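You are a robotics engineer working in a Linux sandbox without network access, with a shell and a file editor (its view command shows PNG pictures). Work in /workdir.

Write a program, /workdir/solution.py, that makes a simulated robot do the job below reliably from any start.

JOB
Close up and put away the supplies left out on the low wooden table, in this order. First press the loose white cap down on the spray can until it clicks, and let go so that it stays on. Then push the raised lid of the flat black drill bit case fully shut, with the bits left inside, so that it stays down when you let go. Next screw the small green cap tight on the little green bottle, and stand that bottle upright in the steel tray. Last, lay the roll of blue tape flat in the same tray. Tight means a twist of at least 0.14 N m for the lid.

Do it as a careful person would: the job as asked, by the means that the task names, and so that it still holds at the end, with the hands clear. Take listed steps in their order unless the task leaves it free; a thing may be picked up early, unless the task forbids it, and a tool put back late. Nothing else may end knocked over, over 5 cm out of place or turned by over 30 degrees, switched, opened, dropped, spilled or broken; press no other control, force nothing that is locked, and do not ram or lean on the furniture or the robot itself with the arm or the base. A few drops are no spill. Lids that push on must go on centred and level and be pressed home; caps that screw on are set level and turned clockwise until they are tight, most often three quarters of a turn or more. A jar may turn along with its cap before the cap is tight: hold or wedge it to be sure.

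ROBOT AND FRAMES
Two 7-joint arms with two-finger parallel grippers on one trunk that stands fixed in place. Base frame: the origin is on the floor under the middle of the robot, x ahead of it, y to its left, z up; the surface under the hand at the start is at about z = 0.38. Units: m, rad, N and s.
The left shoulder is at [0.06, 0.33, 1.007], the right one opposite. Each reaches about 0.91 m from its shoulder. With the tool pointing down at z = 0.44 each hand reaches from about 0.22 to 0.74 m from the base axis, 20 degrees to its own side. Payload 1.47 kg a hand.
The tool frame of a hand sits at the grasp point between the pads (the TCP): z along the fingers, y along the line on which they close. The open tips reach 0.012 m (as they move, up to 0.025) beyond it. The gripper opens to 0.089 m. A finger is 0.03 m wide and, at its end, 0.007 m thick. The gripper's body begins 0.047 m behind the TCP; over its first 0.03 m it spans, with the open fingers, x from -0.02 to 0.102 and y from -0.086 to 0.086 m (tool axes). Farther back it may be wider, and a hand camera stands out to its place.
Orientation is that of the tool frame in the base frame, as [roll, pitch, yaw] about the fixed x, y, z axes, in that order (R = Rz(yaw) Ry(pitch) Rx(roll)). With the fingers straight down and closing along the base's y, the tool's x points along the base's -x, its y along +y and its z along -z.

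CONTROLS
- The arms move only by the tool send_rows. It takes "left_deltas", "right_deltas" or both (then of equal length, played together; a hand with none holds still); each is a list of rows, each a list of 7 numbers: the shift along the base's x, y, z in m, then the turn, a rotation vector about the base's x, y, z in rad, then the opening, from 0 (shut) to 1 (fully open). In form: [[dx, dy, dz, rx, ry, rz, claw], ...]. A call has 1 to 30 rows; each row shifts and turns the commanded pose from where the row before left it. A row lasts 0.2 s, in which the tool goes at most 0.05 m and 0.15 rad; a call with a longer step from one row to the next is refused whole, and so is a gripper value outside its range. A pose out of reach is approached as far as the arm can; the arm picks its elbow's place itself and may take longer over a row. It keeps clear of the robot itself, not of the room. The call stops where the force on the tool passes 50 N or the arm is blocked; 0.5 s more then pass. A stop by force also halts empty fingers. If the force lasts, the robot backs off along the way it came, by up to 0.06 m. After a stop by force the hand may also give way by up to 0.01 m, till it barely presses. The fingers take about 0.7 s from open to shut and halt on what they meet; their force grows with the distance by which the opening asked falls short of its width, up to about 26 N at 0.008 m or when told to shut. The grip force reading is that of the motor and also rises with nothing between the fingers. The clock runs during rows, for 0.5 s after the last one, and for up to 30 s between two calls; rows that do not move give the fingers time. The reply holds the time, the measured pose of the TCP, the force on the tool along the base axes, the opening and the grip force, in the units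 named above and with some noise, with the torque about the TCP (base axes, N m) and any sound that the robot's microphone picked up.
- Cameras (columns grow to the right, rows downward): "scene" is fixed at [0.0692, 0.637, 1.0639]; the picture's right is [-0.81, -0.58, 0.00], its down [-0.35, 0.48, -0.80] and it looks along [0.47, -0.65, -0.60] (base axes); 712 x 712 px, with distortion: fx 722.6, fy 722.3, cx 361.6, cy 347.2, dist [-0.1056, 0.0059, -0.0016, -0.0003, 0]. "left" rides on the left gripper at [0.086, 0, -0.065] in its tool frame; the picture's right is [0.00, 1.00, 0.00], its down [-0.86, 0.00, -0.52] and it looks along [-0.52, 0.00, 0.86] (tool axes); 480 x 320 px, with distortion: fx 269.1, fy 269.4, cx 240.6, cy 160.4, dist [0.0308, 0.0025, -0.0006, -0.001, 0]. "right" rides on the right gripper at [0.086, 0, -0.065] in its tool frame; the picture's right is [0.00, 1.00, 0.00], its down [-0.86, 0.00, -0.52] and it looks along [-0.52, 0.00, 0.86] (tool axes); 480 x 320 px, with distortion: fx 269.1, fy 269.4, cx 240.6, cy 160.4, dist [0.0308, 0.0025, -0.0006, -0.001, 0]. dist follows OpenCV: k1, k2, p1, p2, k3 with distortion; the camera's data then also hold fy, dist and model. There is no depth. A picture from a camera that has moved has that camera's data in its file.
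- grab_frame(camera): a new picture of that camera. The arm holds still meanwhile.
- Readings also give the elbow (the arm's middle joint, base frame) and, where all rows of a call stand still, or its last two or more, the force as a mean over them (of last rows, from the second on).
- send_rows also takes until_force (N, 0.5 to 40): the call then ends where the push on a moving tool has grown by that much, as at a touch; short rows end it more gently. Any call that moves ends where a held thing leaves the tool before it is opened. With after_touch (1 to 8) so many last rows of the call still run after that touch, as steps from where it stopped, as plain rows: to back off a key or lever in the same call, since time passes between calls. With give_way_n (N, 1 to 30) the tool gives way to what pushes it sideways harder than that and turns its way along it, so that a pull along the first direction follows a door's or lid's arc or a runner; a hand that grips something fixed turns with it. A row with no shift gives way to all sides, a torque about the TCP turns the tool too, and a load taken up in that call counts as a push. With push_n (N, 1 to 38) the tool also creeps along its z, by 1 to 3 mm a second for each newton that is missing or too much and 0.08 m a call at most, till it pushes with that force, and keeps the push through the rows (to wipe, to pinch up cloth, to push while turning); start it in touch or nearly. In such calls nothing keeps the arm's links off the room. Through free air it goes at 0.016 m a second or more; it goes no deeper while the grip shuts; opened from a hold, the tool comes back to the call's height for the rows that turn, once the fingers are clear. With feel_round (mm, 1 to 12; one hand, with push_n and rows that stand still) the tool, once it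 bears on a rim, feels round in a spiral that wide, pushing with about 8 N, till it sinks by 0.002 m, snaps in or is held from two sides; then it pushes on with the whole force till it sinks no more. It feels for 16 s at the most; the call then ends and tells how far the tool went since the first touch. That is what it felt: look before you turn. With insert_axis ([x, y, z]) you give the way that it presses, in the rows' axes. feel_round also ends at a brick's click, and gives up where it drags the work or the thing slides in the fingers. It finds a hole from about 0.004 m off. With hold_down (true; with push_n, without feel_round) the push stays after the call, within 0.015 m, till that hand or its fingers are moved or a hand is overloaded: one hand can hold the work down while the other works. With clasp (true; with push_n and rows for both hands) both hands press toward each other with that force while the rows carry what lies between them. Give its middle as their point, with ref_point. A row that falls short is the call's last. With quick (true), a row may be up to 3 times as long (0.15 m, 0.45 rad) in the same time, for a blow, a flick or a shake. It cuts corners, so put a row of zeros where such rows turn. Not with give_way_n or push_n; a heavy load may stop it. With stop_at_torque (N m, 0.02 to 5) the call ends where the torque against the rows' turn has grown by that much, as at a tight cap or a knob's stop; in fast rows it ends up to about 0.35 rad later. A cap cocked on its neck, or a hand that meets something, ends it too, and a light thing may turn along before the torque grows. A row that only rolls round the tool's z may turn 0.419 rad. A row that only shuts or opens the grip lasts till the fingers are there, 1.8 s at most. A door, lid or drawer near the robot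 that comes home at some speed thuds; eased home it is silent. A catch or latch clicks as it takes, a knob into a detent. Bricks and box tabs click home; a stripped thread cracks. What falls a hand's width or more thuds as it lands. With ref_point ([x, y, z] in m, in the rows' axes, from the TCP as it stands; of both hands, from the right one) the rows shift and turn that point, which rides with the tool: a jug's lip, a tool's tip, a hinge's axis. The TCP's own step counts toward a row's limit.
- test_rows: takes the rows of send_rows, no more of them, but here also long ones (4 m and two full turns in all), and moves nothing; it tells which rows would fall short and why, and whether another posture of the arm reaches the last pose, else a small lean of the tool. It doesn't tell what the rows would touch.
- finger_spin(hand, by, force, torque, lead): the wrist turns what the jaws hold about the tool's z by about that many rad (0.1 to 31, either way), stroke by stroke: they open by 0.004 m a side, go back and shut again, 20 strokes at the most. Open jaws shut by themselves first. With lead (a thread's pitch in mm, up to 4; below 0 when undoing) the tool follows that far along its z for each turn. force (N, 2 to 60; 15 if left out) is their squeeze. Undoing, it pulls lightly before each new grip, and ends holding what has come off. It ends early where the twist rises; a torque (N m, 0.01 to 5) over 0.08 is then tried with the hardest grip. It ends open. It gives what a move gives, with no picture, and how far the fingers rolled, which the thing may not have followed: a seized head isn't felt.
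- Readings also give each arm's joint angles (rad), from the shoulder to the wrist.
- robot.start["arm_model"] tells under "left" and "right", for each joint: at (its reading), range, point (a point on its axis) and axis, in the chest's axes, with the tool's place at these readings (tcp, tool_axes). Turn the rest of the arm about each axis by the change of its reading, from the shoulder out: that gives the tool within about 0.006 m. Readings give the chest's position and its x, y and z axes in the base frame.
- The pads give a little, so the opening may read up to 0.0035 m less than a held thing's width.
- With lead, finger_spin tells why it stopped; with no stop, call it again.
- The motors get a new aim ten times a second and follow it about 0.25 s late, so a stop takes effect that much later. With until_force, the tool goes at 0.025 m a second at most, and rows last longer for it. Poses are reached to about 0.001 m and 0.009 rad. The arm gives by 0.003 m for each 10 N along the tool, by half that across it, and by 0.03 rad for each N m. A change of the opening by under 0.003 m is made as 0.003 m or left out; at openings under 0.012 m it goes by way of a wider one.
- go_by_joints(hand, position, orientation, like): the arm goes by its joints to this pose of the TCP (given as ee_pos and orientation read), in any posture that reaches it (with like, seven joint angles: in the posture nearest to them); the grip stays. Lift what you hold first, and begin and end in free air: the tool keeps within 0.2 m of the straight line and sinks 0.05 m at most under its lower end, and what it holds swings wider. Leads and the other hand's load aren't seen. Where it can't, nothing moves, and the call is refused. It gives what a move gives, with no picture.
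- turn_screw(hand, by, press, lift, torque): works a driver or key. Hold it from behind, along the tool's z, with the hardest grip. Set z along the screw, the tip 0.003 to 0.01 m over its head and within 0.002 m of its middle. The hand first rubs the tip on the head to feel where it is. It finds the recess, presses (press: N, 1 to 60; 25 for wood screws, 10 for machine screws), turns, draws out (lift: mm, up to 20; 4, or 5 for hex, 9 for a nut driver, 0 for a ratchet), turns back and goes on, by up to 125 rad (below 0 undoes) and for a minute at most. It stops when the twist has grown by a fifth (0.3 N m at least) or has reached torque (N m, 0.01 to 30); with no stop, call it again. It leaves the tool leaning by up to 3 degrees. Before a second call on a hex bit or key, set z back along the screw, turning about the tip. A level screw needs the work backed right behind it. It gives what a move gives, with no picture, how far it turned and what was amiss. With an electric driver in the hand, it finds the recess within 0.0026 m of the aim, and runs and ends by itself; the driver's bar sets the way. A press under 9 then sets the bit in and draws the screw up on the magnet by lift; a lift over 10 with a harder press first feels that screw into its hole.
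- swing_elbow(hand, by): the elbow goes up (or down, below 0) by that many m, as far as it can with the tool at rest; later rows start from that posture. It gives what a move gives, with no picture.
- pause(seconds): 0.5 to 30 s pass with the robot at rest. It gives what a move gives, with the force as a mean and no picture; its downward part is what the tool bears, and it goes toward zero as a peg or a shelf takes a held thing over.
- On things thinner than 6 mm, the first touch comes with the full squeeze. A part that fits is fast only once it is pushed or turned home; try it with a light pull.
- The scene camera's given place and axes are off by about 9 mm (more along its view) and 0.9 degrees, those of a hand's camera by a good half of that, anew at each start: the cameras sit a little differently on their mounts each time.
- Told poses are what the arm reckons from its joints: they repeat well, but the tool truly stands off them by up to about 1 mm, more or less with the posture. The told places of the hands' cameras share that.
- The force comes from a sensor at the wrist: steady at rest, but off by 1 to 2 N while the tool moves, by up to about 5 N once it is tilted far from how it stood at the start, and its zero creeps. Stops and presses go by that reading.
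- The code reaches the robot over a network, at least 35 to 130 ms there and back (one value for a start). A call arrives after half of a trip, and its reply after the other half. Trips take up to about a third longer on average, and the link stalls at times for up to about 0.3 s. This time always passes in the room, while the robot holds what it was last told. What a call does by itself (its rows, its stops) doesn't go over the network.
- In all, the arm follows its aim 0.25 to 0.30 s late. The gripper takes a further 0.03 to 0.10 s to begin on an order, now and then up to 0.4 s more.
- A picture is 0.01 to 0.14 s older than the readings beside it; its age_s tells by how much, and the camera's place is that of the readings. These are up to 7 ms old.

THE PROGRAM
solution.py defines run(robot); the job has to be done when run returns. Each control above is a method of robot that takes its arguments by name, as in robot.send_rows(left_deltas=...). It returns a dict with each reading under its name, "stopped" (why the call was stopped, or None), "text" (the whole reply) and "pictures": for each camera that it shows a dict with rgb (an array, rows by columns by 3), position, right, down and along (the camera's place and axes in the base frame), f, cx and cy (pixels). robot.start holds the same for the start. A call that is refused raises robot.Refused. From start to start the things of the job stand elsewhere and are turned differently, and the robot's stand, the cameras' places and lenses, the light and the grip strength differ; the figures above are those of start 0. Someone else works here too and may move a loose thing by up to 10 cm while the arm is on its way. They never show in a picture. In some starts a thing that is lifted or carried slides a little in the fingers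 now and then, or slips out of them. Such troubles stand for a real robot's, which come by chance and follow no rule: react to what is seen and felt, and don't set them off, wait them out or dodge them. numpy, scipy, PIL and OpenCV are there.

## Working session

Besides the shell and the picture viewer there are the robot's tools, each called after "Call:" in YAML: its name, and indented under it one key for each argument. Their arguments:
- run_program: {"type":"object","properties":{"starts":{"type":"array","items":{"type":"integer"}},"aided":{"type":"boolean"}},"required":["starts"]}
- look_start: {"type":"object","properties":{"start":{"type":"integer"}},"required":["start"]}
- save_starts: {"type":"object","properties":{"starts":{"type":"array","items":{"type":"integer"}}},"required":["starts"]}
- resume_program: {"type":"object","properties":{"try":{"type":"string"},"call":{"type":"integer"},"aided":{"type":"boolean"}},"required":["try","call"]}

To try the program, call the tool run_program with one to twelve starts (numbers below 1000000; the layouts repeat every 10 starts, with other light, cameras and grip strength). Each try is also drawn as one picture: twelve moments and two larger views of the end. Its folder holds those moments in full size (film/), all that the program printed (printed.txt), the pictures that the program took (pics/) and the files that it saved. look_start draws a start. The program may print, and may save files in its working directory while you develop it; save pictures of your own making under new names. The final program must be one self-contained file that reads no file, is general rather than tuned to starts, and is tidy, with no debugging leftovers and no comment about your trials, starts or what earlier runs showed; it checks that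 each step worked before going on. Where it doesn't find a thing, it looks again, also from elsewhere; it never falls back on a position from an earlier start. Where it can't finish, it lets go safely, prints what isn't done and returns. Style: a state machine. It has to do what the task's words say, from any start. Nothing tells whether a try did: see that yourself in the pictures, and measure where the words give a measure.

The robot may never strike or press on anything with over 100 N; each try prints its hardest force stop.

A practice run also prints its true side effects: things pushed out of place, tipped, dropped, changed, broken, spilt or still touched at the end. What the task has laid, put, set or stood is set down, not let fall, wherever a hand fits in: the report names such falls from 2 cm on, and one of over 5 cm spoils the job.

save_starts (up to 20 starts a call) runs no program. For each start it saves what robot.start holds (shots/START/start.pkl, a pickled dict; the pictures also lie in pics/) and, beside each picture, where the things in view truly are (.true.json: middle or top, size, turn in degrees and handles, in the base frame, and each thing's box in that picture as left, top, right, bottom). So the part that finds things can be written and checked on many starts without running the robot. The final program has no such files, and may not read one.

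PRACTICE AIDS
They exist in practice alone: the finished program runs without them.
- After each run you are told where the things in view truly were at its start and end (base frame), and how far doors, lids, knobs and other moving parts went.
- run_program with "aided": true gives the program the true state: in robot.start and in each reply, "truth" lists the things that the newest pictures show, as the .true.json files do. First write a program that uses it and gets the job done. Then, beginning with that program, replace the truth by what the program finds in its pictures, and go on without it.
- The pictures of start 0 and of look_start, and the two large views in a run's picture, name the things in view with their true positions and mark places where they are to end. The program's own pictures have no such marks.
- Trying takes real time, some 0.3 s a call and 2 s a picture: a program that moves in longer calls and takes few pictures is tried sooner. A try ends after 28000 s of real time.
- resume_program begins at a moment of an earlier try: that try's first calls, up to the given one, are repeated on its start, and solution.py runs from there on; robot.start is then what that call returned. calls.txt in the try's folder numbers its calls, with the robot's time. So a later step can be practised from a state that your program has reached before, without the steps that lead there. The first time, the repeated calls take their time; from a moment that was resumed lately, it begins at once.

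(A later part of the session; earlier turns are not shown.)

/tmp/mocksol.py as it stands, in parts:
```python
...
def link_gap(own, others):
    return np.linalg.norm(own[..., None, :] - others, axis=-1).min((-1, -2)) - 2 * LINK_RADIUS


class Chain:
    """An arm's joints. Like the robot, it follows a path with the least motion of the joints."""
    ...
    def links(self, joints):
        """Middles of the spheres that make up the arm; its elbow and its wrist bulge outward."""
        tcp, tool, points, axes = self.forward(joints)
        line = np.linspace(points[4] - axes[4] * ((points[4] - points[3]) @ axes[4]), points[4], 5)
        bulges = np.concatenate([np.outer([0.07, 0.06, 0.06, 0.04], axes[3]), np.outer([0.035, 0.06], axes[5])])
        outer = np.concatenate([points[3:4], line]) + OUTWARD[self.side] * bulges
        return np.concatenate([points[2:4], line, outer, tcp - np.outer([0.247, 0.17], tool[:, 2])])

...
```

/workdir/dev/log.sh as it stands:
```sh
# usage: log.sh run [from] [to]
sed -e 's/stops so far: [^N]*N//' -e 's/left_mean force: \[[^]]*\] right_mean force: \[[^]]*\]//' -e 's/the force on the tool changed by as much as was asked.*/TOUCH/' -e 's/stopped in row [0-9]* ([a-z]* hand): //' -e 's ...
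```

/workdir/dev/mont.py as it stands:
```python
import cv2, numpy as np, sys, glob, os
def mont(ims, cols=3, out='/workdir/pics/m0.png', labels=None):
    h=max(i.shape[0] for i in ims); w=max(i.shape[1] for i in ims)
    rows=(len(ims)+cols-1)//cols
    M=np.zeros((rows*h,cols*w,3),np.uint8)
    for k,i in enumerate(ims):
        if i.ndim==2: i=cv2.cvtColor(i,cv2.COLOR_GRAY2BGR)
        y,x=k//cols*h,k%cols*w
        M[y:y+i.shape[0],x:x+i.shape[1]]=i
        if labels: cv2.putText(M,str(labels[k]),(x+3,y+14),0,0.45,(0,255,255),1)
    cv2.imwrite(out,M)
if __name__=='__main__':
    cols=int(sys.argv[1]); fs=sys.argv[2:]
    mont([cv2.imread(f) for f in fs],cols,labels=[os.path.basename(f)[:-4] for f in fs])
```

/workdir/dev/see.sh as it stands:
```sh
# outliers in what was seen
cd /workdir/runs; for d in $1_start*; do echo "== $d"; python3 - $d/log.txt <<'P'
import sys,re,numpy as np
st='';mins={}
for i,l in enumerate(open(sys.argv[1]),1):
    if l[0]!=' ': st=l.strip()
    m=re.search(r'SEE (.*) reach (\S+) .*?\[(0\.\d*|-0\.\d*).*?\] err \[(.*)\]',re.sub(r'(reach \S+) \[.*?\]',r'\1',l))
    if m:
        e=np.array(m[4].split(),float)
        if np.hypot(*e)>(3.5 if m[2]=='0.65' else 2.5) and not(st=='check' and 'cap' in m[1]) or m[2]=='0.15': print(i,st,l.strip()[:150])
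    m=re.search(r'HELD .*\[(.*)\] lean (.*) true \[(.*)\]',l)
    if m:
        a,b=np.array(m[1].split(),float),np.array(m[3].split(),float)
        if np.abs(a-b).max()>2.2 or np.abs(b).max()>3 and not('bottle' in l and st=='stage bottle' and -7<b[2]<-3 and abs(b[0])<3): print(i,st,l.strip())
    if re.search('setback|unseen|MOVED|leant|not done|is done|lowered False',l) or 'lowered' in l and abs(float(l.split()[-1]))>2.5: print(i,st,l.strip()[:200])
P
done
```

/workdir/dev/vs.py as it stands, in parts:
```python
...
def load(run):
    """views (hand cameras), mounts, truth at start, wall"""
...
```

Call:
run_program:
  starts: [40,41,42,44,45,47,48,49]
  aided: true

```text
start 40: the program ran to its end; ended at 383 s after 286 calls; force stops 0; side effects: none; picture: runs/025_start40/film.png
truly, at the start (base frame, m): spray can middle [0.383, -0.396, 0.469], turned 67.0 degrees; drill bit case lid middle [0.545, 0.01, 0.428], turned to 100.0 degrees (shut 0.0, open 120.0); empty oil bottle middle [0.7, 0.169, 0.444], turned -156.0 degrees; bolt dish top [0.311, 0.009, 0.384], turned -5.0 degrees; insulating tape middle [0.409, 0.137, 0.389], turned -175.0 degrees; lid middle [0.57, 0.25, 0.388], turned -90.0 degrees; job sheet middle [0.556, 0.136, 0.381], its own corners [[0.511, 0.214, 0.38], [0.466, 0.119, 0.381], [0.6, 0.057, 0.38], [0.645, 0.152, 0.38]], 100% lying open; lid middle [0.28, -0.17, 0.406], turned -90.0 degrees
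truly, at the end (base frame, m): spray can middle [0.382, -0.396, 0.469], turned 67.0 degrees; drill bit case lid middle [0.511, 0.009, 0.403], turned to -0.0 degrees (shut 0.0, open 120.0); empty oil bottle middle [0.267, 0.004, 0.448], turned -133.0 degrees; bolt dish top [0.311, 0.009, 0.384], turned -5.0 degrees; insulating tape middle [0.339, 0.002, 0.393], turned -140.0 degrees; lid middle [0.382, -0.396, 0.553], turned -99.0 degrees; seat lock hook middle [0.35, 0.64, 0.724], slid to -0.0 (shut 0.0, open 0.012); lid middle [0.267, 0.004, 0.508], turned 51.0 degrees
truly, parts that move: drill bit case lid turns from 0 (shut) to 120 (open) degrees: 100 at the start, -0 to 100 on the way, -0 at the end; seat lock hook slides from 0 (shut) to 12 (open) mm: -0 at the start, -0 to -0 on the way, -0 at the end

start 41: the program ran to its end; ended at 373 s after 283 calls; force stops 0; side effects: none; picture: runs/025_start41/film.png
truly, at the start (base frame, m): spray can middle [0.518, -0.203, 0.469], turned -45.0 degrees; drill bit case lid middle [0.545, 0.01, 0.428], turned to 100.0 degrees (shut 0.0, open 120.0); empty oil bottle middle [0.678, -0.028, 0.444], turned 129.0 degrees; bolt dish top [0.311, -0.003, 0.384], turned 83.0 degrees; insulating tape middle [0.43, 0.12, 0.389], turned -90.0 degrees; lid middle [0.57, 0.25, 0.388], turned -90.0 degrees; job sheet middle [0.556, 0.136, 0.381], its own corners [[0.511, 0.214, 0.38], [0.466, 0.119, 0.381], [0.6, 0.057, 0.38], [0.645, 0.152, 0.38]], 100% lying open; drill bit middle [0.496, 0.02, 0.387], turned -90.0 degrees; drill bit middle [0.51, 0.015, 0.387], turned -90.0 degrees; drill bit middle [0.524, 0.01, 0.387], turned -90.0 degrees; drill bit case middle [0.51, 0.01, 0.39], turned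 -90.0 degrees; parts tray middle [0.311, -0.003, 0.392], turned 83.0 degrees; box bolt middle [0.271, 0.011, 0.39], turned 48.0 degrees; box bolt middle [0.265, -0.038, 0.39], turned 48.0 degrees; lid middle [0.28, -0.17, 0.406], turned -90.0 degrees
truly, at the end (base frame, m): spray can middle [0.518, -0.203, 0.469], turned -45.0 degrees; drill bit case lid middle [0.51, 0.009, 0.403], turned to -0.0 degrees (shut 0.0, open 120.0); empty oil bottle middle [0.318, -0.054, 0.448], turned 137.0 degrees; bolt dish top [0.311, -0.003, 0.384], turned 83.0 degrees; insulating tape middle [0.319, 0.026, 0.393], turned -56.0 degrees; lid middle [0.518, -0.203, 0.553], turned 13.0 degrees; seat lock hook middle [0.35, 0.64, 0.724], slid to -0.0 (shut 0.0, open 0.012); lid middle [0.318, -0.054, 0.508], turned 30.0 degrees
truly, parts that move: drill bit case lid turns from 0 (shut) to 120 (open) degrees: 100 at the start, -0 to 100 on the way, -0 at the end; seat lock hook slides from 0 (shut) to 12 (open) mm: -0 at the start, -0 to -0 on the way, -0 at the end

start 42: the program ran to its end; ended at 384 s after 282 calls; force stops 0; side effects: none; picture: runs/025_start42/film.png
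truly, at the start (base frame, m): spray can middle [0.37, -0.26, 0.469], turned -153.0 degrees; drill bit case lid middle [0.595, 0.06, 0.428], turned to 100.0 degrees (shut 0.0, open 120.0); empty oil bottle middle [0.72, 0.187, 0.444], turned -28.0 degrees; bolt dish top [0.405, 0.012, 0.384], turned -177.0 degrees; insulating tape middle [0.432, 0.17, 0.389], turned 88.0 degrees; lid middle [0.62, 0.3, 0.388], turned -90.0 degrees; job sheet middle [0.606, 0.185, 0.381], its own corners [[0.561, 0.264, 0.38], [0.516, 0.169, 0.381], [0.651, 0.107, 0.38], [0.695, 0.202, 0.38]], 100% lying open; lid middle [0.33, -0.12, 0.406], turned -90.0 degrees; drill bit middle [0.546, 0.07, 0.387], turned -90.0 degrees; drill bit middle [0.56, 0.065, 0.387], turned -90.0 degrees; box bolt middle [0.447, -0.027, 0.39], turned 147.0 degrees; drill bit middle [0.574, 0.06, 0.387], turned -90.0 degrees; drill bit case middle [0.56, 0.06, 0.39], turned -90.0 degrees; box bolt middle [0.397, -0.03, 0.39], turned 148.0 degrees; parts tray middle [0.405, 0.012, 0.392], turned -177.0 degrees
truly, at the end (base frame, m): spray can middle [0.369, -0.261, 0.469], turned -153.0 degrees; drill bit case lid middle [0.56, 0.059, 0.403], turned to -0.0 degrees (shut 0.0, open 120.0); empty oil bottle middle [0.448, 0.022, 0.448], turned -44.0 degrees; bolt dish top [0.405, 0.012, 0.384], turned -177.0 degrees; insulating tape middle [0.377, 0.016, 0.393], turned 11.0 degrees; lid middle [0.369, -0.261, 0.553], turned -90.0 degrees; lid middle [0.448, 0.022, 0.508], turned 11.0 degrees
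truly, parts that move: drill bit case lid turns from 0 (shut) to 120 (open) degrees: 100 at the start, -0 to 100 on the way, -0 at the end

start 44: the program ran to its end; ended at 379 s after 284 calls; force stops 0; side effects: none; picture: runs/025_start44/film.png
truly, at the start (base frame, m): spray can middle [0.568, -0.135, 0.469], turned -37.0 degrees; drill bit case lid middle [0.545, 0.06, 0.428], turned to 100.0 degrees (shut 0.0, open 120.0); empty oil bottle middle [0.656, 0.106, 0.444], turned -82.0 degrees; bolt dish top [0.346, 0.022, 0.384], turned -79.0 degrees; insulating tape middle [0.43, 0.17, 0.389], turned -90.0 degrees; box bolt middle [0.379, 0.07, 0.39], turned -114.0 degrees; lid middle [0.57, 0.3, 0.388], turned -90.0 degrees; job sheet middle [0.556, 0.185, 0.381], its own corners [[0.511, 0.264, 0.38], [0.466, 0.169, 0.381], [0.601, 0.107, 0.38], [0.645, 0.202, 0.38]], 100% lying open; drill bit middle [0.496, 0.07, 0.387], turned -90.0 degrees; drill bit middle [0.51, 0.065, 0.387], turned -90.0 degrees; drill bit case middle [0.51, 0.06, 0.39], turned -90.0 degrees; box bolt middle [0.388, 0.021, 0.39], turned -114.0 degrees; drill bit middle [0.524, 0.06, 0.387], turned -90.0 degrees; parts tray middle [0.346, 0.022, 0.392], turned -79.0 degrees
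truly, at the end (base frame, m): spray can middle [0.567, -0.134, 0.469], turned -37.0 degrees; drill bit case lid middle [0.512, 0.058, 0.403], turned to -0.0 degrees (shut 0.0, open 120.0); empty oil bottle middle [0.355, -0.021, 0.448], turned -135.0 degrees; bolt dish top [0.346, 0.022, 0.384], turned -79.0 degrees; insulating tape middle [0.331, 0.049, 0.393], turned -125.0 degrees; lid middle [0.567, -0.134, 0.553], turned 48.0 degrees; lid middle [0.355, -0.021, 0.508], turned -23.0 degrees
truly, parts that move: drill bit case lid turns from 0 (shut) to 120 (open) degrees: 100 at the start, -0 to 100 on the way, -0 at the end

start 45: the program ran to its end; ended at 392 s after 293 calls; force stops 0; side effects: none; picture: runs/025_start45/film.png
truly, at the start (base frame, m): spray can middle [0.597, -0.023, 0.469], turned -78.0 degrees; drill bit case lid middle [0.545, 0.06, 0.428], turned to 100.0 degrees (shut 0.0, open 120.0); empty oil bottle middle [0.656, 0.16, 0.444], turned 107.0 degrees; bolt dish top [0.356, 0.036, 0.384], turned 92.0 degrees; insulating tape middle [0.43, 0.17, 0.389], turned -90.0 degrees; drill bit case middle [0.51, 0.06, 0.39], turned -90.0 degrees; drill bit middle [0.524, 0.06, 0.387], turned -90.0 degrees; drill bit middle [0.51, 0.065, 0.387], turned -90.0 degrees; drill bit middle [0.496, 0.07, 0.387], turned -90.0 degrees; lid middle [0.28, -0.12, 0.406], turned -90.0 degrees; parts tray middle [0.356, 0.036, 0.392], turned 92.0 degrees; box bolt middle [0.317, -0.006, 0.39], turned 57.0 degrees; job sheet middle [0.556, 0.186, 0.381], its own corners [[0.511, 0.264, 0.38], [0.466, 0.169, 0.381], [0.6, 0.107, 0.38], [0.645, 0.202, 0.38]], 100% lying open; lid middle [0.57, 0.3, 0.388], turned -90.0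 degrees; box bolt middle [0.314, 0.044, 0.39], turned 57.0 degrees
truly, at the end (base frame, m): spray can middle [0.597, -0.023, 0.469], turned -78.0 degrees; drill bit case lid middle [0.511, 0.059, 0.403], turned to -0.0 degrees (shut 0.0, open 120.0); empty oil bottle middle [0.367, -0.006, 0.448], turned 90.0 degrees; bolt dish top [0.356, 0.036, 0.384], turned 92.0 degrees; insulating tape middle [0.352, 0.068, 0.393], turned 56.0 degrees; lid middle [0.367, -0.006, 0.508], turned 15.0 degrees; lid middle [0.597, -0.023, 0.553], turned 4.0 degrees; seat lock hook middle [0.35, 0.69, 0.724], slid to -0.0 (shut 0.0, open 0.012); box bolt middle [0.317, -0.006, 0.39], turned 57.0 degrees
truly, parts that move: drill bit case lid turns from 0 (shut) to 120 (open) degrees: 100 at the start, -0 to 100 on the way, -0 at the end; seat lock hook slides from 0 (shut) to 12 (open) mm: -0 at the start, -0 to -0 on the way, -0 at the end

start 47: the program ran to its end; ended at 395 s after 284 calls; force stops 0; side effects: none; picture: runs/025_start47/film.png
truly, at the start (base frame, m): spray can middle [0.46, -0.164, 0.469], turned -158.0 degrees; drill bit case lid middle [0.545, 0.11, 0.428], turned to 100.0 degrees (shut 0.0, open 120.0); empty oil bottle middle [0.726, 0.166, 0.444], turned -2.0 degrees; bolt dish top [0.374, 0.085, 0.384], turned 81.0 degrees; insulating tape middle [0.43, 0.22, 0.389], turned -90.0 degrees; lid middle [0.57, 0.35, 0.388], turned -90.0 degrees; job sheet middle [0.556, 0.235, 0.381], its own corners [[0.511, 0.314, 0.38], [0.466, 0.219, 0.381], [0.601, 0.157, 0.38], [0.645, 0.252, 0.38]], 100% lying open; seat lock hook middle [0.35, 0.74, 0.724], slid to -0.0 (shut 0.0, open 0.012); lid middle [0.28, -0.07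, 0.406], turned -90.0 degrees; drill bit middle [0.496, 0.12, 0.387], turned -90.0 degrees; drill bit middle [0.51, 0.115, 0.387], turned -90.0 degrees; drill bit middle [0.524, 0.11, 0.387], turned -90.0 degrees; box bolt middle [0.327, 0.051, 0.39], turned 46.0 degrees; drill bit case middle [0.51, 0.11, 0.39], turned -90.0 degrees; parts tray middle [0.374, 0.085, 0.392], turned 81.0 degrees
truly, at the end (base frame, m): spray can middle [0.46, -0.164, 0.469], turned -158.0 degrees; drill bit case lid middle [0.511, 0.109, 0.403], turned to -0.0 degrees (shut 0.0, open 120.0); empty oil bottle middle [0.378, 0.04, 0.448], turned -45.0 degrees; bolt dish top [0.374, 0.085, 0.384], turned 81.0 degrees; insulating tape middle [0.38, 0.118, 0.393], turned 36.0 degrees; lid middle [0.46, -0.164, 0.553], turned -143.0 degrees; seat lock hook middle [0.35, 0.74, 0.724], slid to -0.0 (shut 0.0, open 0.012); lid middle [0.378, 0.04, 0.508], turned 22.0 degrees
truly, parts that move: drill bit case lid turns from 0 (shut) to 120 (open) degrees: 100 at the start, -0 to 100 on the way, -0 at the end; seat lock hook slides from 0 (shut) to 12 (open) mm: -0 at the start, -0 to -0 on the way, -0 at the end

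start 48: the program ran to its end; ended at 408 s after 287 calls; force stops 0; side effects: none; picture: runs/025_start48/film.png
truly, at the start (base frame, m): spray can middle [0.598, -0.285, 0.469], turned -28.0 degrees; drill bit case lid middle [0.545, -0.19, 0.428], turned to 100.0 degrees (shut 0.0, open 120.0); empty oil bottle middle [0.726, -0.116, 0.444], turned 1.0 degrees; bolt dish top [0.361, -0.234, 0.384], turned 147.0 degrees; insulating tape middle [0.395, -0.079, 0.389], turned -21.0 degrees; lid middle [0.28, -0.37, 0.406], turned -90.0 degrees; box bolt middle [0.372, -0.291, 0.39], turned 112.0 degrees; box bolt middle [0.331, -0.263, 0.39], turned 112.0 degrees; parts tray middle [0.361, -0.234, 0.392], turned 147.0 degrees; drill bit case middle [0.51, -0.19, 0.39], turned -90.0 degrees; drill bit middle [0.524, -0.19, 0.387], turned -90.0 degrees; drill bit middle [0.51, -0.185, 0.387], turned -90.0 degrees; drill bit middle [0.496, -0.18, 0.387], turned -90.0 degrees; lid middle [0.57, 0.05, 0.388], turned -90.0 degrees; job sheet middle [0.556, -0.064, 0.381], its own corners [[0.511, 0.014, 0.38], [0.466, -0.081, 0.381], [0.6, -0.143, 0.38], [0.645, -0.048, 0.38]], 100% lying open
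truly, at the end (base frame, m): spray can middle [0.598, -0.284, 0.469], turned -28.0 degrees; drill bit case lid middle [0.511, -0.189, 0.403], turned to -0.0 degrees (shut 0.0, open 120.0); empty oil bottle middle [0.403, -0.249, 0.448], turned 29.0 degrees; bolt dish top [0.361, -0.234, 0.384], turned 147.0 degrees; insulating tape middle [0.332, -0.215, 0.393], turned 0.0 degrees; lid middle [0.403, -0.249, 0.508], turned 39.0 degrees; lid middle [0.598, -0.284, 0.553], turned 39.0 degrees; box bolt middle [0.331, -0.263, 0.39], turned 112.0 degrees
truly, parts that move: drill bit case lid turns from 0 (shut) to 120 (open) degrees: 100 at the start, -0 to 100 on the way, -0 at the end

start 49: the program ran to its end; ended at 382 s after 280 calls; force stops 0; side effects: none; picture: runs/025_start49/film.png
truly, at the start (base frame, m): spray can middle [0.502, -0.241, 0.469], turned 53.0 degrees; drill bit case lid middle [0.545, 0.01, 0.428], turned to 100.0 degrees (shut 0.0, open 120.0); empty oil bottle middle [0.665, 0.084, 0.444], turned -69.0 degrees; bolt dish top [0.299, -0.017, 0.384], turned -21.0 degrees; insulating tape middle [0.43, 0.12, 0.389], turned -90.0 degrees; lid middle [0.28, -0.17, 0.406], turned -90.0 degrees; drill bit case middle [0.51, 0.01, 0.39], turned -90.0 degrees; drill bit middle [0.524, 0.01, 0.387], turned -90.0 degrees; parts tray middle [0.299, -0.017, 0.392], turned -21.0 degrees; drill bit middle [0.51, 0.015, 0.387], turned -90.0 degrees; lid middle [0.57, 0.25, 0.388], turned -90.0 degrees; drill bit middle [0.496, 0.02, 0.387], turned -90.0 degrees; box bolt middle [0.322, 0.018, 0.39], turned -56.0 degrees; box bolt middle [0.276, 0.036, 0.39], turned -56.0 degrees; job sheet middle [0.556, 0.136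, 0.381], its own corners [[0.511, 0.214, 0.38], [0.466, 0.119, 0.381], [0.6, 0.057, 0.38], [0.645, 0.152, 0.38]], 100% lying open; seat lock hook middle [0.35, 0.64, 0.724], slid to -0.0 (shut 0.0, open 0.012)
truly, at the end (base frame, m): spray can middle [0.5, -0.24, 0.469], turned 53.0 degrees; drill bit case lid middle [0.511, 0.008, 0.403], turned to -0.0 degrees (shut 0.0, open 120.0); empty oil bottle middle [0.253, -0.009, 0.448], turned 50.0 degrees; bolt dish top [0.299, -0.017, 0.384], turned -21.0 degrees; insulating tape middle [0.328, -0.035, 0.393], turned -82.0 degrees; lid middle [0.5, -0.24, 0.553], turned 27.0 degrees; lid middle [0.253, -0.009, 0.508], turned 149.0 degrees
truly, parts that move: drill bit case lid turns from 0 (shut) to 120 (open) degrees: 100 at the start, -0 to 100 on the way, -0 at the end; seat lock hook slides from 0 (shut) to 12 (open) mm: -0 at the start, -0 to -0 on the way, -0 at the end
```

```bash
cd /workdir/dev; sh see.sh 025 2>&1 | head -80
```

```text
== 025_start40
63 fetch white cap SEE white cap reach 0.008 [ 0.2778 -0.1724  0.38  ]   [0.45] err [-2.2 -2.4]
67 fetch white cap HELD white cap 0.42 [-0.9  1.3  0. ] lean 0.00 true [-3.4  0.5  0.5] tilt 0
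177 hold bottle SEE bottle reach 0.014 [ 0.46   -0.1123  0.38  ]   [0.64 1.   0.46] err [3.  1.7]
421 the job is done the job is done
== 025_start41
135 stage bottle SEE bottle reach 0.008 [ 0.6805 -0.0282  0.38  ]   [0.69 1.   0.42] err [ 2.5 -0.2]
138 stage bottle SEE bottle reach 0.008 [ 0.6812 -0.029   0.38  ]   [0.61 1.   0.39] err [ 3.2 -1. ]
142 stage bottle HELD bottle 0.62 [-0.4 -0.3  0. ] lean -0.00 true [-3.3 -1.   0. ] tilt 1
178 hold bottle SEE bottle reach 0.014 [0.578 0.017 0.38 ]   [0.73 1.   0.56] err [ 3. -1.]
365 stow tape SEE tray reach 0.012 [ 0.3127 -0.0011  0.38  ] yaw 1.47  [0.42] err [1.7 1.9]
366 stow tape SEE tray reach 0.15 [ 0.413  -0.0455  0.38  ] yaw 3.02  [0.37] err [102.  -42.5]
422 the job is done the job is done
== 025_start42
54 fetch white cap SEE white cap reach 0.012 [ 0.3302 -0.1225  0.38  ]   [0.42] err [ 0.2 -2.5]
78 fit white cap HELD white cap 0.33 [-2.  -0.1  3.7] lean -0.00 true [-1.1 -0.5  0.4] tilt 0
83 fit white cap HELD white cap 0.32 [-0.1  0.2  0.7] lean -0.00 true [ 0.2  0.5 -3. ] tilt 0
84 fit white cap lowered True height 4.3
141 stage bottle HELD bottle 0.70 [ 0.2  0.6 -0.2] lean 0.00 true [ 0.1 -1.8 -2.2] tilt 0
165 hold bottle SEE bottle reach 0.014 [ 0.4703 -0.1234  0.38  ]   [0.68 1.   0.62] err [ 2.3 -1.4]
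403 the job is done the job is done
== 025_start44
61 fetch white cap SEE white cap reach 0.008 [ 0.2774 -0.1208  0.38  ]   [0.54] err [-2.6 -0.8]
78 fit white cap HELD white cap 0.48 [-4.1 -0.   0.9] lean -0.00 true [-4.6 -0.1  0.2] tilt 1
173 hold bottle SEE bottle reach 0.014 [0.5754 0.0685 0.38  ]   [0.73 1.   0.41] err [-0.6  2.5]
176 hold bottle SEE bottle reach 0.014 [0.5799 0.067  0.38  ]   [0.69 1.   0.54] err [3.9 1. ]
213 seat green cap HELD green cap 0.60 [0.1 0.4 7.6] lean 0.00 true [ 0.7 -0.6  7.9] tilt 1
408 the job is done the job is done
== 025_start45
95 fit white cap HELD white cap 0.45 [ 2.1  0.5 -1.5] lean -0.00 true [ 0.6 -0.2  0.8] tilt 0
99 fit white cap HELD white cap 0.44 [ 0.   0.3 -0.1] lean -0.00 true [-2.  -1.   2.7] tilt 0
102 fit white cap lowered True height -2.6
187 hold bottle SEE bottle reach 0.014 [0.5846 0.1037 0.38  ]   [0.76 1.   0.41] err [2.6 1.7]
190 hold bottle SEE bottle reach 0.014 [0.5878 0.1047 0.38  ]   [0.72 1.   0.6 ] err [5.8 2.7]
227 seat green cap HELD green cap 0.55 [ 0.1 -0.5  2.9] lean -0.00 true [-1.7 -0.6  4.3] tilt 0
319 stow bottle HELD bottle 0.65 [ 1.5 -0.3 -1.7] lean -0.00 true [-1.5  1.3  0.2] tilt 1
326 stow bottle HELD bottle 0.65 [0.1 0.4 0. ] lean -0.00 true [-2.4  2.   1.8] tilt 1
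330 stow bottle HELD bottle 0.64 [-0.2 -0.3 -0.5] lean 0.00 true [-2.6  0.9  1.9] tilt 1
374 stow tape HELD tape 0.74 [ 2.3  0.  -0.9] lean 0.00 true [ 0.  -0.5  1.1] tilt 0
375 stow tape SEE tray reach 0.012 [0.3548 0.0335 0.38  ] yaw 1.62  [0.66] err [-1.2 -2.5]
378 stow tape HELD tape 0.75 [ 0.  -0.  -0.5] lean 0.00 true [-2.  -0.2  2.3] tilt 0
382 stow tape lowered True height -2.7
387 stow tape SEE tray reach 0.012 [0.3549 0.0337 0.38  ] yaw 1.62  [0.63] err [-1.1 -2.3]
429 the job is done the job is done
== 025_start47
77 fit white cap HELD white cap 0.49 [-0.1  0.3  1.9] lean -0.00 true [ 0.3  1.  -0.9] tilt 0
168 hold bottle SEE bottle reach 0.014 [ 0.46   -0.0243  0.38  ]   [0.68 1.   0.58] err [ 3.  -0.3]
405 the job is done the job is done
== 025_start48
166 hold bottle SEE bottle reach 0.014 [ 0.4626 -0.0504  0.38  ]   [0.7  1.   0.56] err [3.6 2.6]
187 fetch green cap l 207.1 [0.5699, 0.0482, 0.4086] yaw -2.98 tilt 0.00 F [-0.2, 0.1, 0.2] Tz 0.0 o 0.0518 q [0.0, 1.9, 0.8, 0.9, -1.3, 0.8, 1.2] the left forearm leant on something, up to 6 N
190 fetch green cap l 208.2 [0.5699, 0.0484, 0.4088] yaw -2.98 tilt 0.00 F [-0.1, 0.1, 0.2] Tz 0.0 o 0.0518 q [0.0, 1.9, 0.8, 0.9, -1.3, 0.8, 1.2] the left forearm leant on something, up to 8 N
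191 fetch green cap l 209.2 [0.5716, 0.0491, 0.4093] yaw -2.98 tilt 0.00 F [0.1, 0.2, 0.0] Tz 0.0 o 0.0274 q [0.0, 1.9, 0.8, 0.9, -1.3, 0.8, 1.2] the left forearm leant on something, up to 9 N
193 fetch green cap HELD green cap 0.63 [-2.   1.8  0. ] lean 0.00 true [-3.2  0.3  1. ] tilt 0
194 fetch green cap l 210.5 [0.5703, 0.0497, 0.4333] yaw -2.98 tilt 0.00 F [0.2, 0.2, -0.1] Tz 0.0 o 0.0274 q [-0.0, 1.8, 0.8, 1.1, -1.3, 0.8, 1.2] the left forearm leant on something, up to 8 N
212 seat green cap lowered True height 9.3
414 the job is done the job is done
== 025_start49
97 shut case SEE drill bit case reach 0.012 [0.5089 0.0124 0.38  ] yaw 0.00  [0.51 0.84 0.52 0.26 0.09 0.11 1.   0.66] err [-1.1  2.4]
410 the job is done the job is done
```

View /workdir/runs/025_start49/film.png

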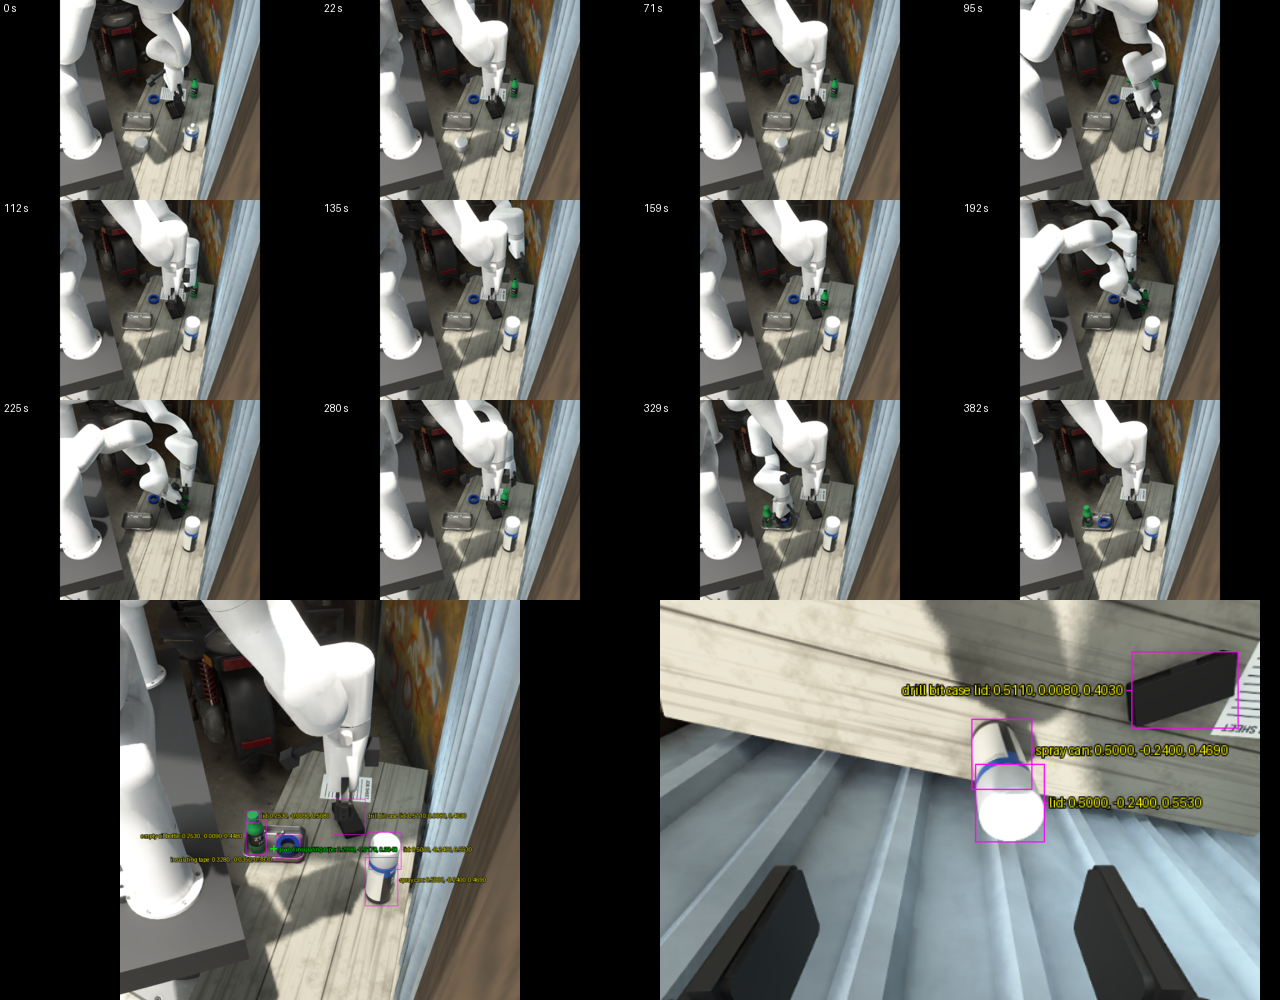

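```bash
cd /workdir/dev && sh log.sh 025_start48 150 215 | cut -c1-200; ls ../runs/025_start48 ../runs/025_start48/film; grep -n "" ../runs/025_start48/calls.txt | sed -n 120,135p | cut -c1-150
```

```text
150 SEE bottle reach 0.012 [ 0.4591 -0.0512  0.38  ]   [0.74 1.   0.5 ] err [0.1 1.8]
151 hold bottle
152 r 167.4 [0.456,-0.0505,0.6396] yaw 0.15 tilt 0.30 F [1.0,-0.2,-0.6] Tz 0.02 o 0.0886 q [0.3,0.7,0.2,2.1,-1.6,0.2,-1.3]
153 r 170.2 [0.3903,-0.4599,0.7797] yaw -0.92 tilt 0.01 F [-0.4,0.5,-0.8] Tz 0.0 o 0.0886 q [-0.8,0.0,0.5,2.7,-0.0,0.5,-2.6]
154 r 171.7 [0.421,-0.3793,0.7596] yaw -0.68 tilt 0.20 F [-0.4,0.1,-0.1] Tz 0.0 o 0.0886 q [-0.7,0.2,0.5,2.5,-0.0,0.6,-2.6]
155 hold [ 0.4591 -0.0512  0.38    0.1598  0.87  ] cost 2.80 rank 0
156 hold [ 0.4591 -0.0512  0.38    0.0848  0.87  ] cost 2.82 rank 1
157 hold [ 0.4591 -0.0512  0.38    0.0848  0.96  ] cost 3.06 rank 3
158 hold [ 0.4591 -0.0512  0.38    0.0098  0.87  ] cost 3.09 rank 4
159 hold [ 0.4591 -0.0512  0.38    0.1598  0.96  ] cost 3.17 rank 6
160 r 174.7 [0.4209,-0.0566,0.6447] yaw -0.43 tilt 0.52 F [1.5,0.2,-1.5] Tz -0.09 o 0.0886 q [0.8,0.7,-0.1,2.2,-1.4,0.4,-0.6]
161 r 176.6 [0.4208,-0.0566,0.5956] yaw 0.16 tilt 0.62 F [2.2,-1.2,-0.8] Tz 0.13 o 0.0886 q [0.8,0.8,-0.0,2.2,-2.5,0.5,-0.1]
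162 look 23
163 SEE bottle reach 0.014 [ 0.4594 -0.0509  0.38  ]   [0.75 1.   0.42] err [0.4 2.1]
164 r 178.0 [0.4202,-0.0575,0.5352] yaw 0.16 tilt 0.72 F [2.8,-1.2,-0.7] Tz 0.15 o 0.0886 q [0.8,1.0,-0.0,2.1,-2.5,0.7,-0.0]
165 look 24
166 SEE bottle reach 0.014 [ 0.4626 -0.0504  0.38  ]   [0.7  1.   0.56] err [3.6 2.6]
167 r 183.1 [0.4498,-0.0522,0.4548] yaw 0.16 tilt 0.87 F [3.2,-1.6,-0.6] Tz 0.23 o 0.0886 q [0.8,1.4,-0.0,1.8,-2.5,0.9,0.0]
168 r 184.9 [0.4493,-0.0512,0.4546] yaw 0.16 tilt 0.87 F [3.1,-1.7,-0.8] Tz 0.25 o 0.0428 q [0.8,1.4,-0.0,1.8,-2.5,0.9,0.0]
169 l 190.5 [0.4993,0.15,0.6706] yaw 2.85 tilt 0.01 F [0.1,-0.2,-0.1] Tz 0.0 o 0.0889 q [0.5,0.6,-0.1,2.2,0.2,0.3,-0.1]
170 l 192.0 [0.5186,0.1458,0.6517] yaw -2.98 tilt 0.00 F [0.1,0.0,0.0] Tz -0.01 o 0.0889 q [0.6,0.7,-0.2,2.1,0.4,0.4,0.3]
171 take up [ 0.627  0.73  -0.211  2.079  0.396  0.37   0.262] [-0.0637  0.783   0.3945  2.0462 -0.6845  0.4432  1.0184]
172 l 194.1 [0.5197,0.1472,0.6502] yaw -2.98 tilt 0.00 F [-0.2,-0.2,0.0] Tz 0.0 o 0.0889 q [-0.1,0.8,0.4,2.0,-0.7,0.4,1.0]
173 l 195.0 [0.5207,0.1475,0.6499] yaw -2.99 tilt 0.00 F [0.1,-0.1,0.2] Tz 0.0 o 0.0889 q [-0.1,0.8,0.4,2.0,-0.7,0.5,1.0]
174 take up [-0.086  0.791  0.415  2.042 -0.712  0.452  1.03 ] [-0.5953  1.1766  1.      1.9738 -1.3705  0.9155  1.3529]
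175 l 196.5 [0.5198,0.1469,0.65] yaw -2.98 tilt 0.00 F [-0.2,0.3,0.2] Tz 0.0 o 0.0889 q [-0.6,1.1,1.0,2.0,-1.3,0.9,1.3]
176 l 197.4 [0.5203,0.1481,0.6496] yaw -2.98 tilt 0.00 F [-0.3,0.1,-0.1] Tz 0.0 o 0.0889 q [-0.6,1.1,0.9,2.0,-1.3,0.9,1.3]
177 fetch green cap
178 grasp left 0.0 cost 0.58 yaws 3.3 3.7 (np.float64(0.78),array([ 0. , 1.5, 0.8, 1.5,-1.4, 0.9, 1.2]))
179 try green cap left cost 1.03 [0.5696 0.05   0.4085 3.3    0.    ]
180 l 199.6 [0.5709,0.0518,0.6408] yaw -2.98 tilt 0.00 F [0.2,-0.2,0.1] Tz 0.0 o 0.0889 q [-0.3,1.3,1.0,1.6,-1.2,1.0,1.3]
181 l 202.0 [0.5703,0.0506,0.4785] yaw -2.98 tilt 0.00 F [0.0,0.3,0.1] Tz 0.0 o 0.0889 q [-0.1,1.6,0.8,1.2,-1.3,0.8,1.3]
182 look 25
183 SEE green cap reach 0.012 [0.5694 0.0486 0.38  ]   [0.74] err [-0.6 -1.4]
184 l 204.7 [0.57,0.0491,0.4441] yaw -2.98 tilt 0.00 F [-0.1,0.0,0.0] Tz 0.0 o 0.0518 q [-0.0,1.8,0.8,1.1,-1.4,0.8,1.2]
185 look 26
186 SEE green cap reach 0.008 [0.5697 0.0487 0.38  ]   [0.76] err [-0.3 -1.3]
187 l 207.1 [0.5699,0.0482,0.4086] yaw -2.98 tilt 0.00 F [-0.2,0.1,0.2] Tz 0.0 o 0.0518 q [0.0,1.9,0.8,0.9,-1.3,0.8,1.2] the left forearm leant on something,up to 6 N
188 look 27
189 SEE green cap reach 0.008 [0.5699 0.0486 0.38  ]   [0.73] err [-0.1 -1.4]
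190 l 208.2 [0.5699,0.0484,0.4088] yaw -2.98 tilt 0.00 F [-0.1,0.1,0.2] Tz 0.0 o 0.0518 q [0.0,1.9,0.8,0.9,-1.3,0.8,1.2] the left forearm leant on something,up to 8 N
191 l 209.2 [0.5716,0.0491,0.4093] yaw -2.98 tilt 0.00 F [0.1,0.2,0.0] Tz 0.0 o 0.0274 q [0.0,1.9,0.8,0.9,-1.3,0.8,1.2] the left forearm leant on something,up to 9 N
192 look 28
193 HELD green cap 0.63 [-2.   1.8  0. ] lean 0.00 true [-3.2  0.3  1. ] tilt 0
194 l 210.5 [0.5703,0.0497,0.4333] yaw -2.98 tilt 0.00 F [0.2,0.2,-0.1] Tz 0.0 o 0.0274 q [-0.0,1.8,0.8,1.1,-1.3,0.8,1.2] the left forearm leant on something,up to 8 N
195 look 29
196 HELD green cap 0.63 [ 0.1 -0.1 -0.5] lean 0.00 true [-1.5 -1.9  1. ] tilt 0
197 seat green cap
198 try bottle left cost 0.00 [ 0.4591 -0.0512  0.5265  2.9014  0.    ]
199 l 213.4 [0.4603,0.1798,0.4948] yaw -2.81 tilt 0.00 F [0.0,-0.1,0.1] Tz 0.0 o 0.0274 q [-0.4,1.3,0.6,1.9,-1.7,0.6,1.7]
200 l 216.1 [0.4592,-0.0506,0.5757] yaw -2.58 tilt 0.00 F [0.1,0.2,-0.1] Tz 0.0 o 0.0274 q [-0.0,1.4,0.9,1.6,-1.4,0.9,2.0]
201 look 30
202 HELD green cap 0.55 [0.1 0.2 0.9] lean 0.00 true [-0.9 -1.8  1.1] tilt 0
203 SEE bottle reach 0.012 [ 0.4588 -0.0513  0.38  ]   [0.53 1.   0.24] err [-0.2 -1.3]
204 l 217.5 [0.4588,-0.0495,0.5465] yaw -2.58 tilt 0.00 F [-0.1,0.0,-0.2] Tz -0.01 o 0.0274 q [0.0,1.4,0.8,1.6,-1.4,0.8,2.0]
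205 look 31
206 HELD green cap 0.45 [ 0.  -0.3 -0.1] lean -0.00 true [-1.2 -1.7  0.4] tilt 0
207 SEE bottle reach 0.008 [ 0.459  -0.0512  0.38  ]   [0.46 0.99 0.64] err [-0.  -1.2]
208 l 218.7 [0.4583,-0.0497,0.5468] yaw -2.58 tilt 0.00 F [-0.2,0.0,-0.3] Tz 0.01 o 0.0274 q [0.0,1.4,0.8,1.6,-1.4,0.8,2.0]
209 l 220.1 [0.4583,-0.0494,0.5368] yaw -2.58 tilt 0.00 F [0.1,0.0,0.7] Tz 0.0 o 0.0274 q [0.0,1.5,0.8,1.6,-1.4,0.8,2.0] TOUCH
210 look 32
211 HELD green cap 0.34 [ 0.  -0.  -0.5] lean -0.00 true [-1.6 -1.1  0.2] tilt 0
212 lowered True height 9.3
213 l 226.5 [0.457,-0.0522,0.5275] yaw -2.58 tilt 0.01 F [0.5,1.2,0.8] Tz 0.01 o 0.0274 q [0.1,1.5,0.8,1.5,-1.4,0.8,2.0] the left tool went since the first touch: [-0.002,-0.002,-0.0092] it sank and b
214 l 227.4 [0.4567,-0.0523,0.5273] yaw -2.58 tilt 0.00 F [0.1,-0.1,0.0] Tz -0.01 o 0.0403 q [0.1,1.5,0.8,1.5,-1.4,0.8,2.0]
215 tighten
../runs/025_start48:
calls.txt
film
film.png
log.txt
pics
printed.txt
shots.seq
solution.py

../runs/025_start48/film:
00_0s.png
01_29s.png
02_78s.png
03_103s.png
04_122s.png
05_146s.png
06_172s.png
07_205s.png
08_241s.png
09_300s.png
10_352s.png
11_408s.png
120:120 195.0 s send_rows
121:121 196.5 s go_by_joints
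122:122 197.4 s send_rows
123:123 197.5 s test_rows
124:124 199.6 s send_rows
125:125 202.0 s send_rows
126:126 202.2 s grab_frame
127:127 204.7 s send_rows
128:128 204.8 s grab_frame
129:129 207.1 s send_rows
130:130 207.2 s grab_frame
131:131 208.2 s send_rows
132:132 209.2 s send_rows
133:133 209.4 s grab_frame
134:134 210.5 s send_rows
135:135 210.6 s grab_frame
```

View /workdir/runs/025_start48/film/07_205s.png

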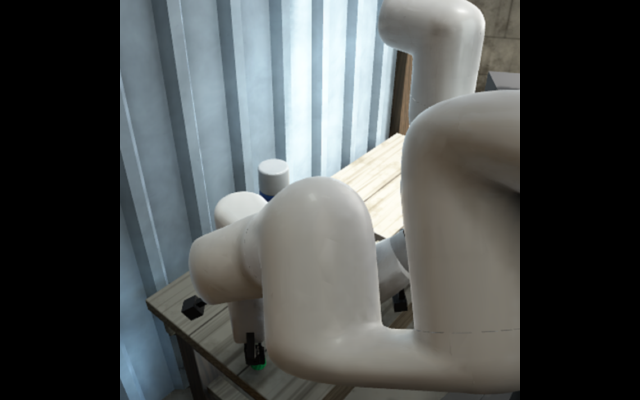

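```bash
cd /workdir/dev && cat > t16.py <<'E'
import sys,numpy as np,pickle
sys.path.insert(0,'/tmp'); import mocksol as S
np.set_printoptions(precision=3,suppress=True)
m=pickle.load(open('/workdir/shots/8/start.pkl','rb'))['arm_model']
L,R=S.Chain('left',m['left'],[0,0,1.007]),S.Chain('right',m['right'],[0,0,1.007])
qr=np.array([0.8,1.4,-0.0,1.8,-2.5,0.9,0.0])
for q in ([-0.1,1.6,0.8,1.2,-1.3,0.8,1.3],[-0.0,1.8,0.8,1.1,-1.4,0.8,1.2],[0.0,1.9,0.8,0.9,-1.3,0.8,1.2]):
    q=np.array(q); l=L.links(q); print(S.link_gap(l,R.links(qr))); print(l)
print(R.links(qr))
E
python3 t16.py | tail -34; grep -h "seat lock" -o -r ../shots/*/pics/*.true.json | wc -l; python3 - <<'E'
import json,glob
for k in range(10):
    for f in glob.glob(f'/workdir/shots/{k}/pics/*.true.json'):
        j=json.load(open(f)); 
        for t in (j if isinstance(j,list) else j.get('things',[])):
            if 'seat' in t['name'] or 'scoot' in t['name']: print(k,t)
E
```

```text
 [0.567 0.125 0.67 ]
 [0.546 0.03  0.67 ]
 [0.545 0.031 0.593]]
0.17687577537772942
[[0.337 0.33  0.912]
 [0.325 0.292 0.878]
 [0.394 0.327 0.89 ]
 [0.429 0.279 0.828]
 [0.464 0.231 0.767]
 [0.5   0.182 0.706]
 [0.535 0.134 0.644]
 [0.309 0.341 0.83 ]
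 [0.38  0.369 0.849]
 [0.415 0.321 0.788]
 [0.455 0.258 0.74 ]
 [0.527 0.204 0.704]
 [0.582 0.171 0.642]
 [0.582 0.074 0.642]
 [0.578 0.075 0.565]]
[[ 0.261 -0.123  1.057]
 [ 0.267 -0.116  1.005]
 [ 0.321 -0.061  1.001]
 [ 0.318 -0.065  0.915]
 [ 0.314 -0.068  0.83 ]
 [ 0.311 -0.072  0.744]
 [ 0.307 -0.075  0.659]
 [ 0.318 -0.165  1.005]
 [ 0.364 -0.103  1.001]
 [ 0.361 -0.106  0.915]
 [ 0.343 -0.096  0.83 ]
 [ 0.305 -0.037  0.743]
 [ 0.298 -0.016  0.657]
 [ 0.258 -0.085  0.602]
 [ 0.316 -0.078  0.551]]
0
```

```bash
cd /workdir/dev && cat vs.py | head -50; python3 - <<'E'
import pickle
for k in range(10):
    s=pickle.load(open(f'/workdir/shots/{k}/start.pkl','rb')); p=s['pictures']['scene']
    print(k,[round(x,2) for x in p['position']],[round(x,2) for x in p['along']])
E
```

```text
"""dev helpers for vision"""
import pickle,sys,types,os,time,glob,numpy as np,cv2
from mont import mont
np.set_printoptions(precision=4,suppress=True,linewidth=200)
PARTS=[f for f in('a_head.py','b_camera.py','b_shapes.py','b_vision.py','c_motion.py','z_dev.py') if os.path.exists('/workdir/dev/parts/'+f)]
src=''.join(open('/workdir/dev/parts/'+f).read() for f in PARTS)
open('/tmp/vsol.py','w').write(src)
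S=types.ModuleType('S'); sys.modules['S']=S; exec(compile(src,'/tmp/vsol.py','exec'),S.__dict__)
NAMES={'spray can':S.CAN,'empty oil bottle':S.BOTTLE,'insulating tape':S.TAPE,'parts tray':S.TRAY,'drill bit case':S.CASE}
def named(truth):
    return {((S.WHITE_CAP if t['size'][0]>.05 else S.GREEN_CAP) if t['name']=='lid' else NAMES.get(t['name'],t['name'])):t for t in truth}
def shots(run):
    d=f'/workdir/runs/{run}/'
    if os.path.exists(d+'shots.pkl'): return pickle.load(open(d+'shots.pkl','rb'))
    f=open(d+'shots.seq','rb'); out=[]
    while f.peek(1): out.append(pickle.load(f))
    return out
def load(run):
    """views (hand cameras), mounts, truth at start, wall"""
    sh=shots(run); T={}
    if 'T' in sh[-1]: T=named(sh[-1]['T'].values()); sh=sh[:-1]
    else:
        for s in sh[:7][::-1]: T.update(named(s['truth'] or []))
    mounts={'left':np.zeros(6),'right':np.zeros(6)}; V=[]
    for s in sh:
        if s['cam']=='scene': continue
        v=S.View(s['pic'],mounts[s['cam']],S.finger_corners(np.array(s['pose'][0]),s['pose'][1],s.get('opening') or .0888)); v.shot=s; v.load=s.get('held') and S.Thing(**s['held']); v.cam=s['cam']; v.truth=named(s.get('truth') or []); V.append(v)
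    A=-0.579; wall=T and (A,0.604+(np.array(T['drill bit case lid']['pivot'][:2])-[0.538,0.06])@S.heading(np.array(A))[:2])
    return V,mounts,T,wall
def bgr(v,gain=1): return np.uint8(np.clip(255*(v.rgb[...,::-1]/255)**gain,0,255)).copy()
def things_of(T):
    """truth -> Things"""
    out={}
    for n,t in T.items():
        if n not in S.SHAPES: continue
        th=S.Thing(n,np.array([*t['centre'][:2],max(t['foot_top_z'][0],S.TABLE) if n not in(S.TRAY,S.CASE) else S.TABLE]))
        if n==S.TRAY: th.yaw=np.radians(t['yaw'])
        if n==S.CASE: th.yaw=np.radians(t['yaw']+90); th.lid=np.radians(T['drill bit case lid']['now']); th.closed=th.lid<.03
        out[n]=th
    for a,b in((S.CAN,S.WHITE_CAP),(S.BOTTLE,S.GREEN_CAP)):
        if a in out and b in out and S.apart(out[a].at,out[b].at)<.012 and abs(out[b].at[2]-out[a].at[2]-S.CAP_SEAT[a])<.006: out[a].closed=True; del out[b]
    return out
def job(run,cal=True):
    """calibrated views with cumulative truth things"""
    V,M,T,wall=load(run); f=f'/tmp/cal_{run}.pkl'
    if cal:
        if not os.path.exists(f):
            S.print=lambda *a:None
            S.calibrate([v for v in V if not v.shot.get('load')][:22],wall); pickle.dump(M,open(f,'wb')); del S.print
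        for k,m in pickle.load(open(f,'rb')).items(): M[k][:]=m
0 [np.float64(0.07), np.float64(0.64), np.float64(1.06)] [np.float64(0.47), np.float64(-0.65), np.float64(-0.6)]
1 [np.float64(0.13), np.float64(0.6), np.float64(1.11)] [np.float64(0.37), np.float64(-0.68), np.float64(-0.63)]
2 [np.float64(0.26), np.float64(0.72), np.float64(1.06)] [np.float64(0.21), np.float64(-0.82), np.float64(-0.53)]
3 [np.float64(0.06), np.float64(0.61), np.float64(1.2)] [np.float64(0.45), np.float64(-0.59), np.float64(-0.66)]
4 [np.float64(0.9), np.float64(0.93), np.float64(1.17)] [np.float64(-0.39), np.float64(-0.75), np.float64(-0.53)]
5 [np.float64(0.21), np.float64(0.76), np.float64(1.06)] [np.float64(0.29), np.float64(-0.8), np.float64(-0.53)]
6 [np.float64(0.15), np.float64(0.6), np.float64(1.18)] [np.float64(0.37), np.float64(-0.66), np.float64(-0.65)]
7 [np.float64(0.19), np.float64(0.75), np.float64(1.06)] [np.float64(0.29), np.float64(-0.77), np.float64(-0.57)]
8 [np.float64(0.45), np.float64(0.5), np.float64(1.1)] [np.float64(0.03), np.float64(-0.79), np.float64(-0.61)]
9 [np.float64(0.14), np.float64(-0.61), np.float64(1.11)] [np.float64(0.38), np.float64(0.7), np.float64(-0.6)]
```

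```bash
cd /workdir/dev && python3 - <<'E'
import cv2,numpy as np
ims=[cv2.resize(cv2.imread(f'/workdir/shots/{k}/pics/000_scene.png'),(356,356)) for k in range(10)]
cv2.imwrite('/workdir/pics/m0.png',np.vstack([np.hstack(ims[:5]),np.hstack(ims[5:])]))
E
```

```text
(no output)
```

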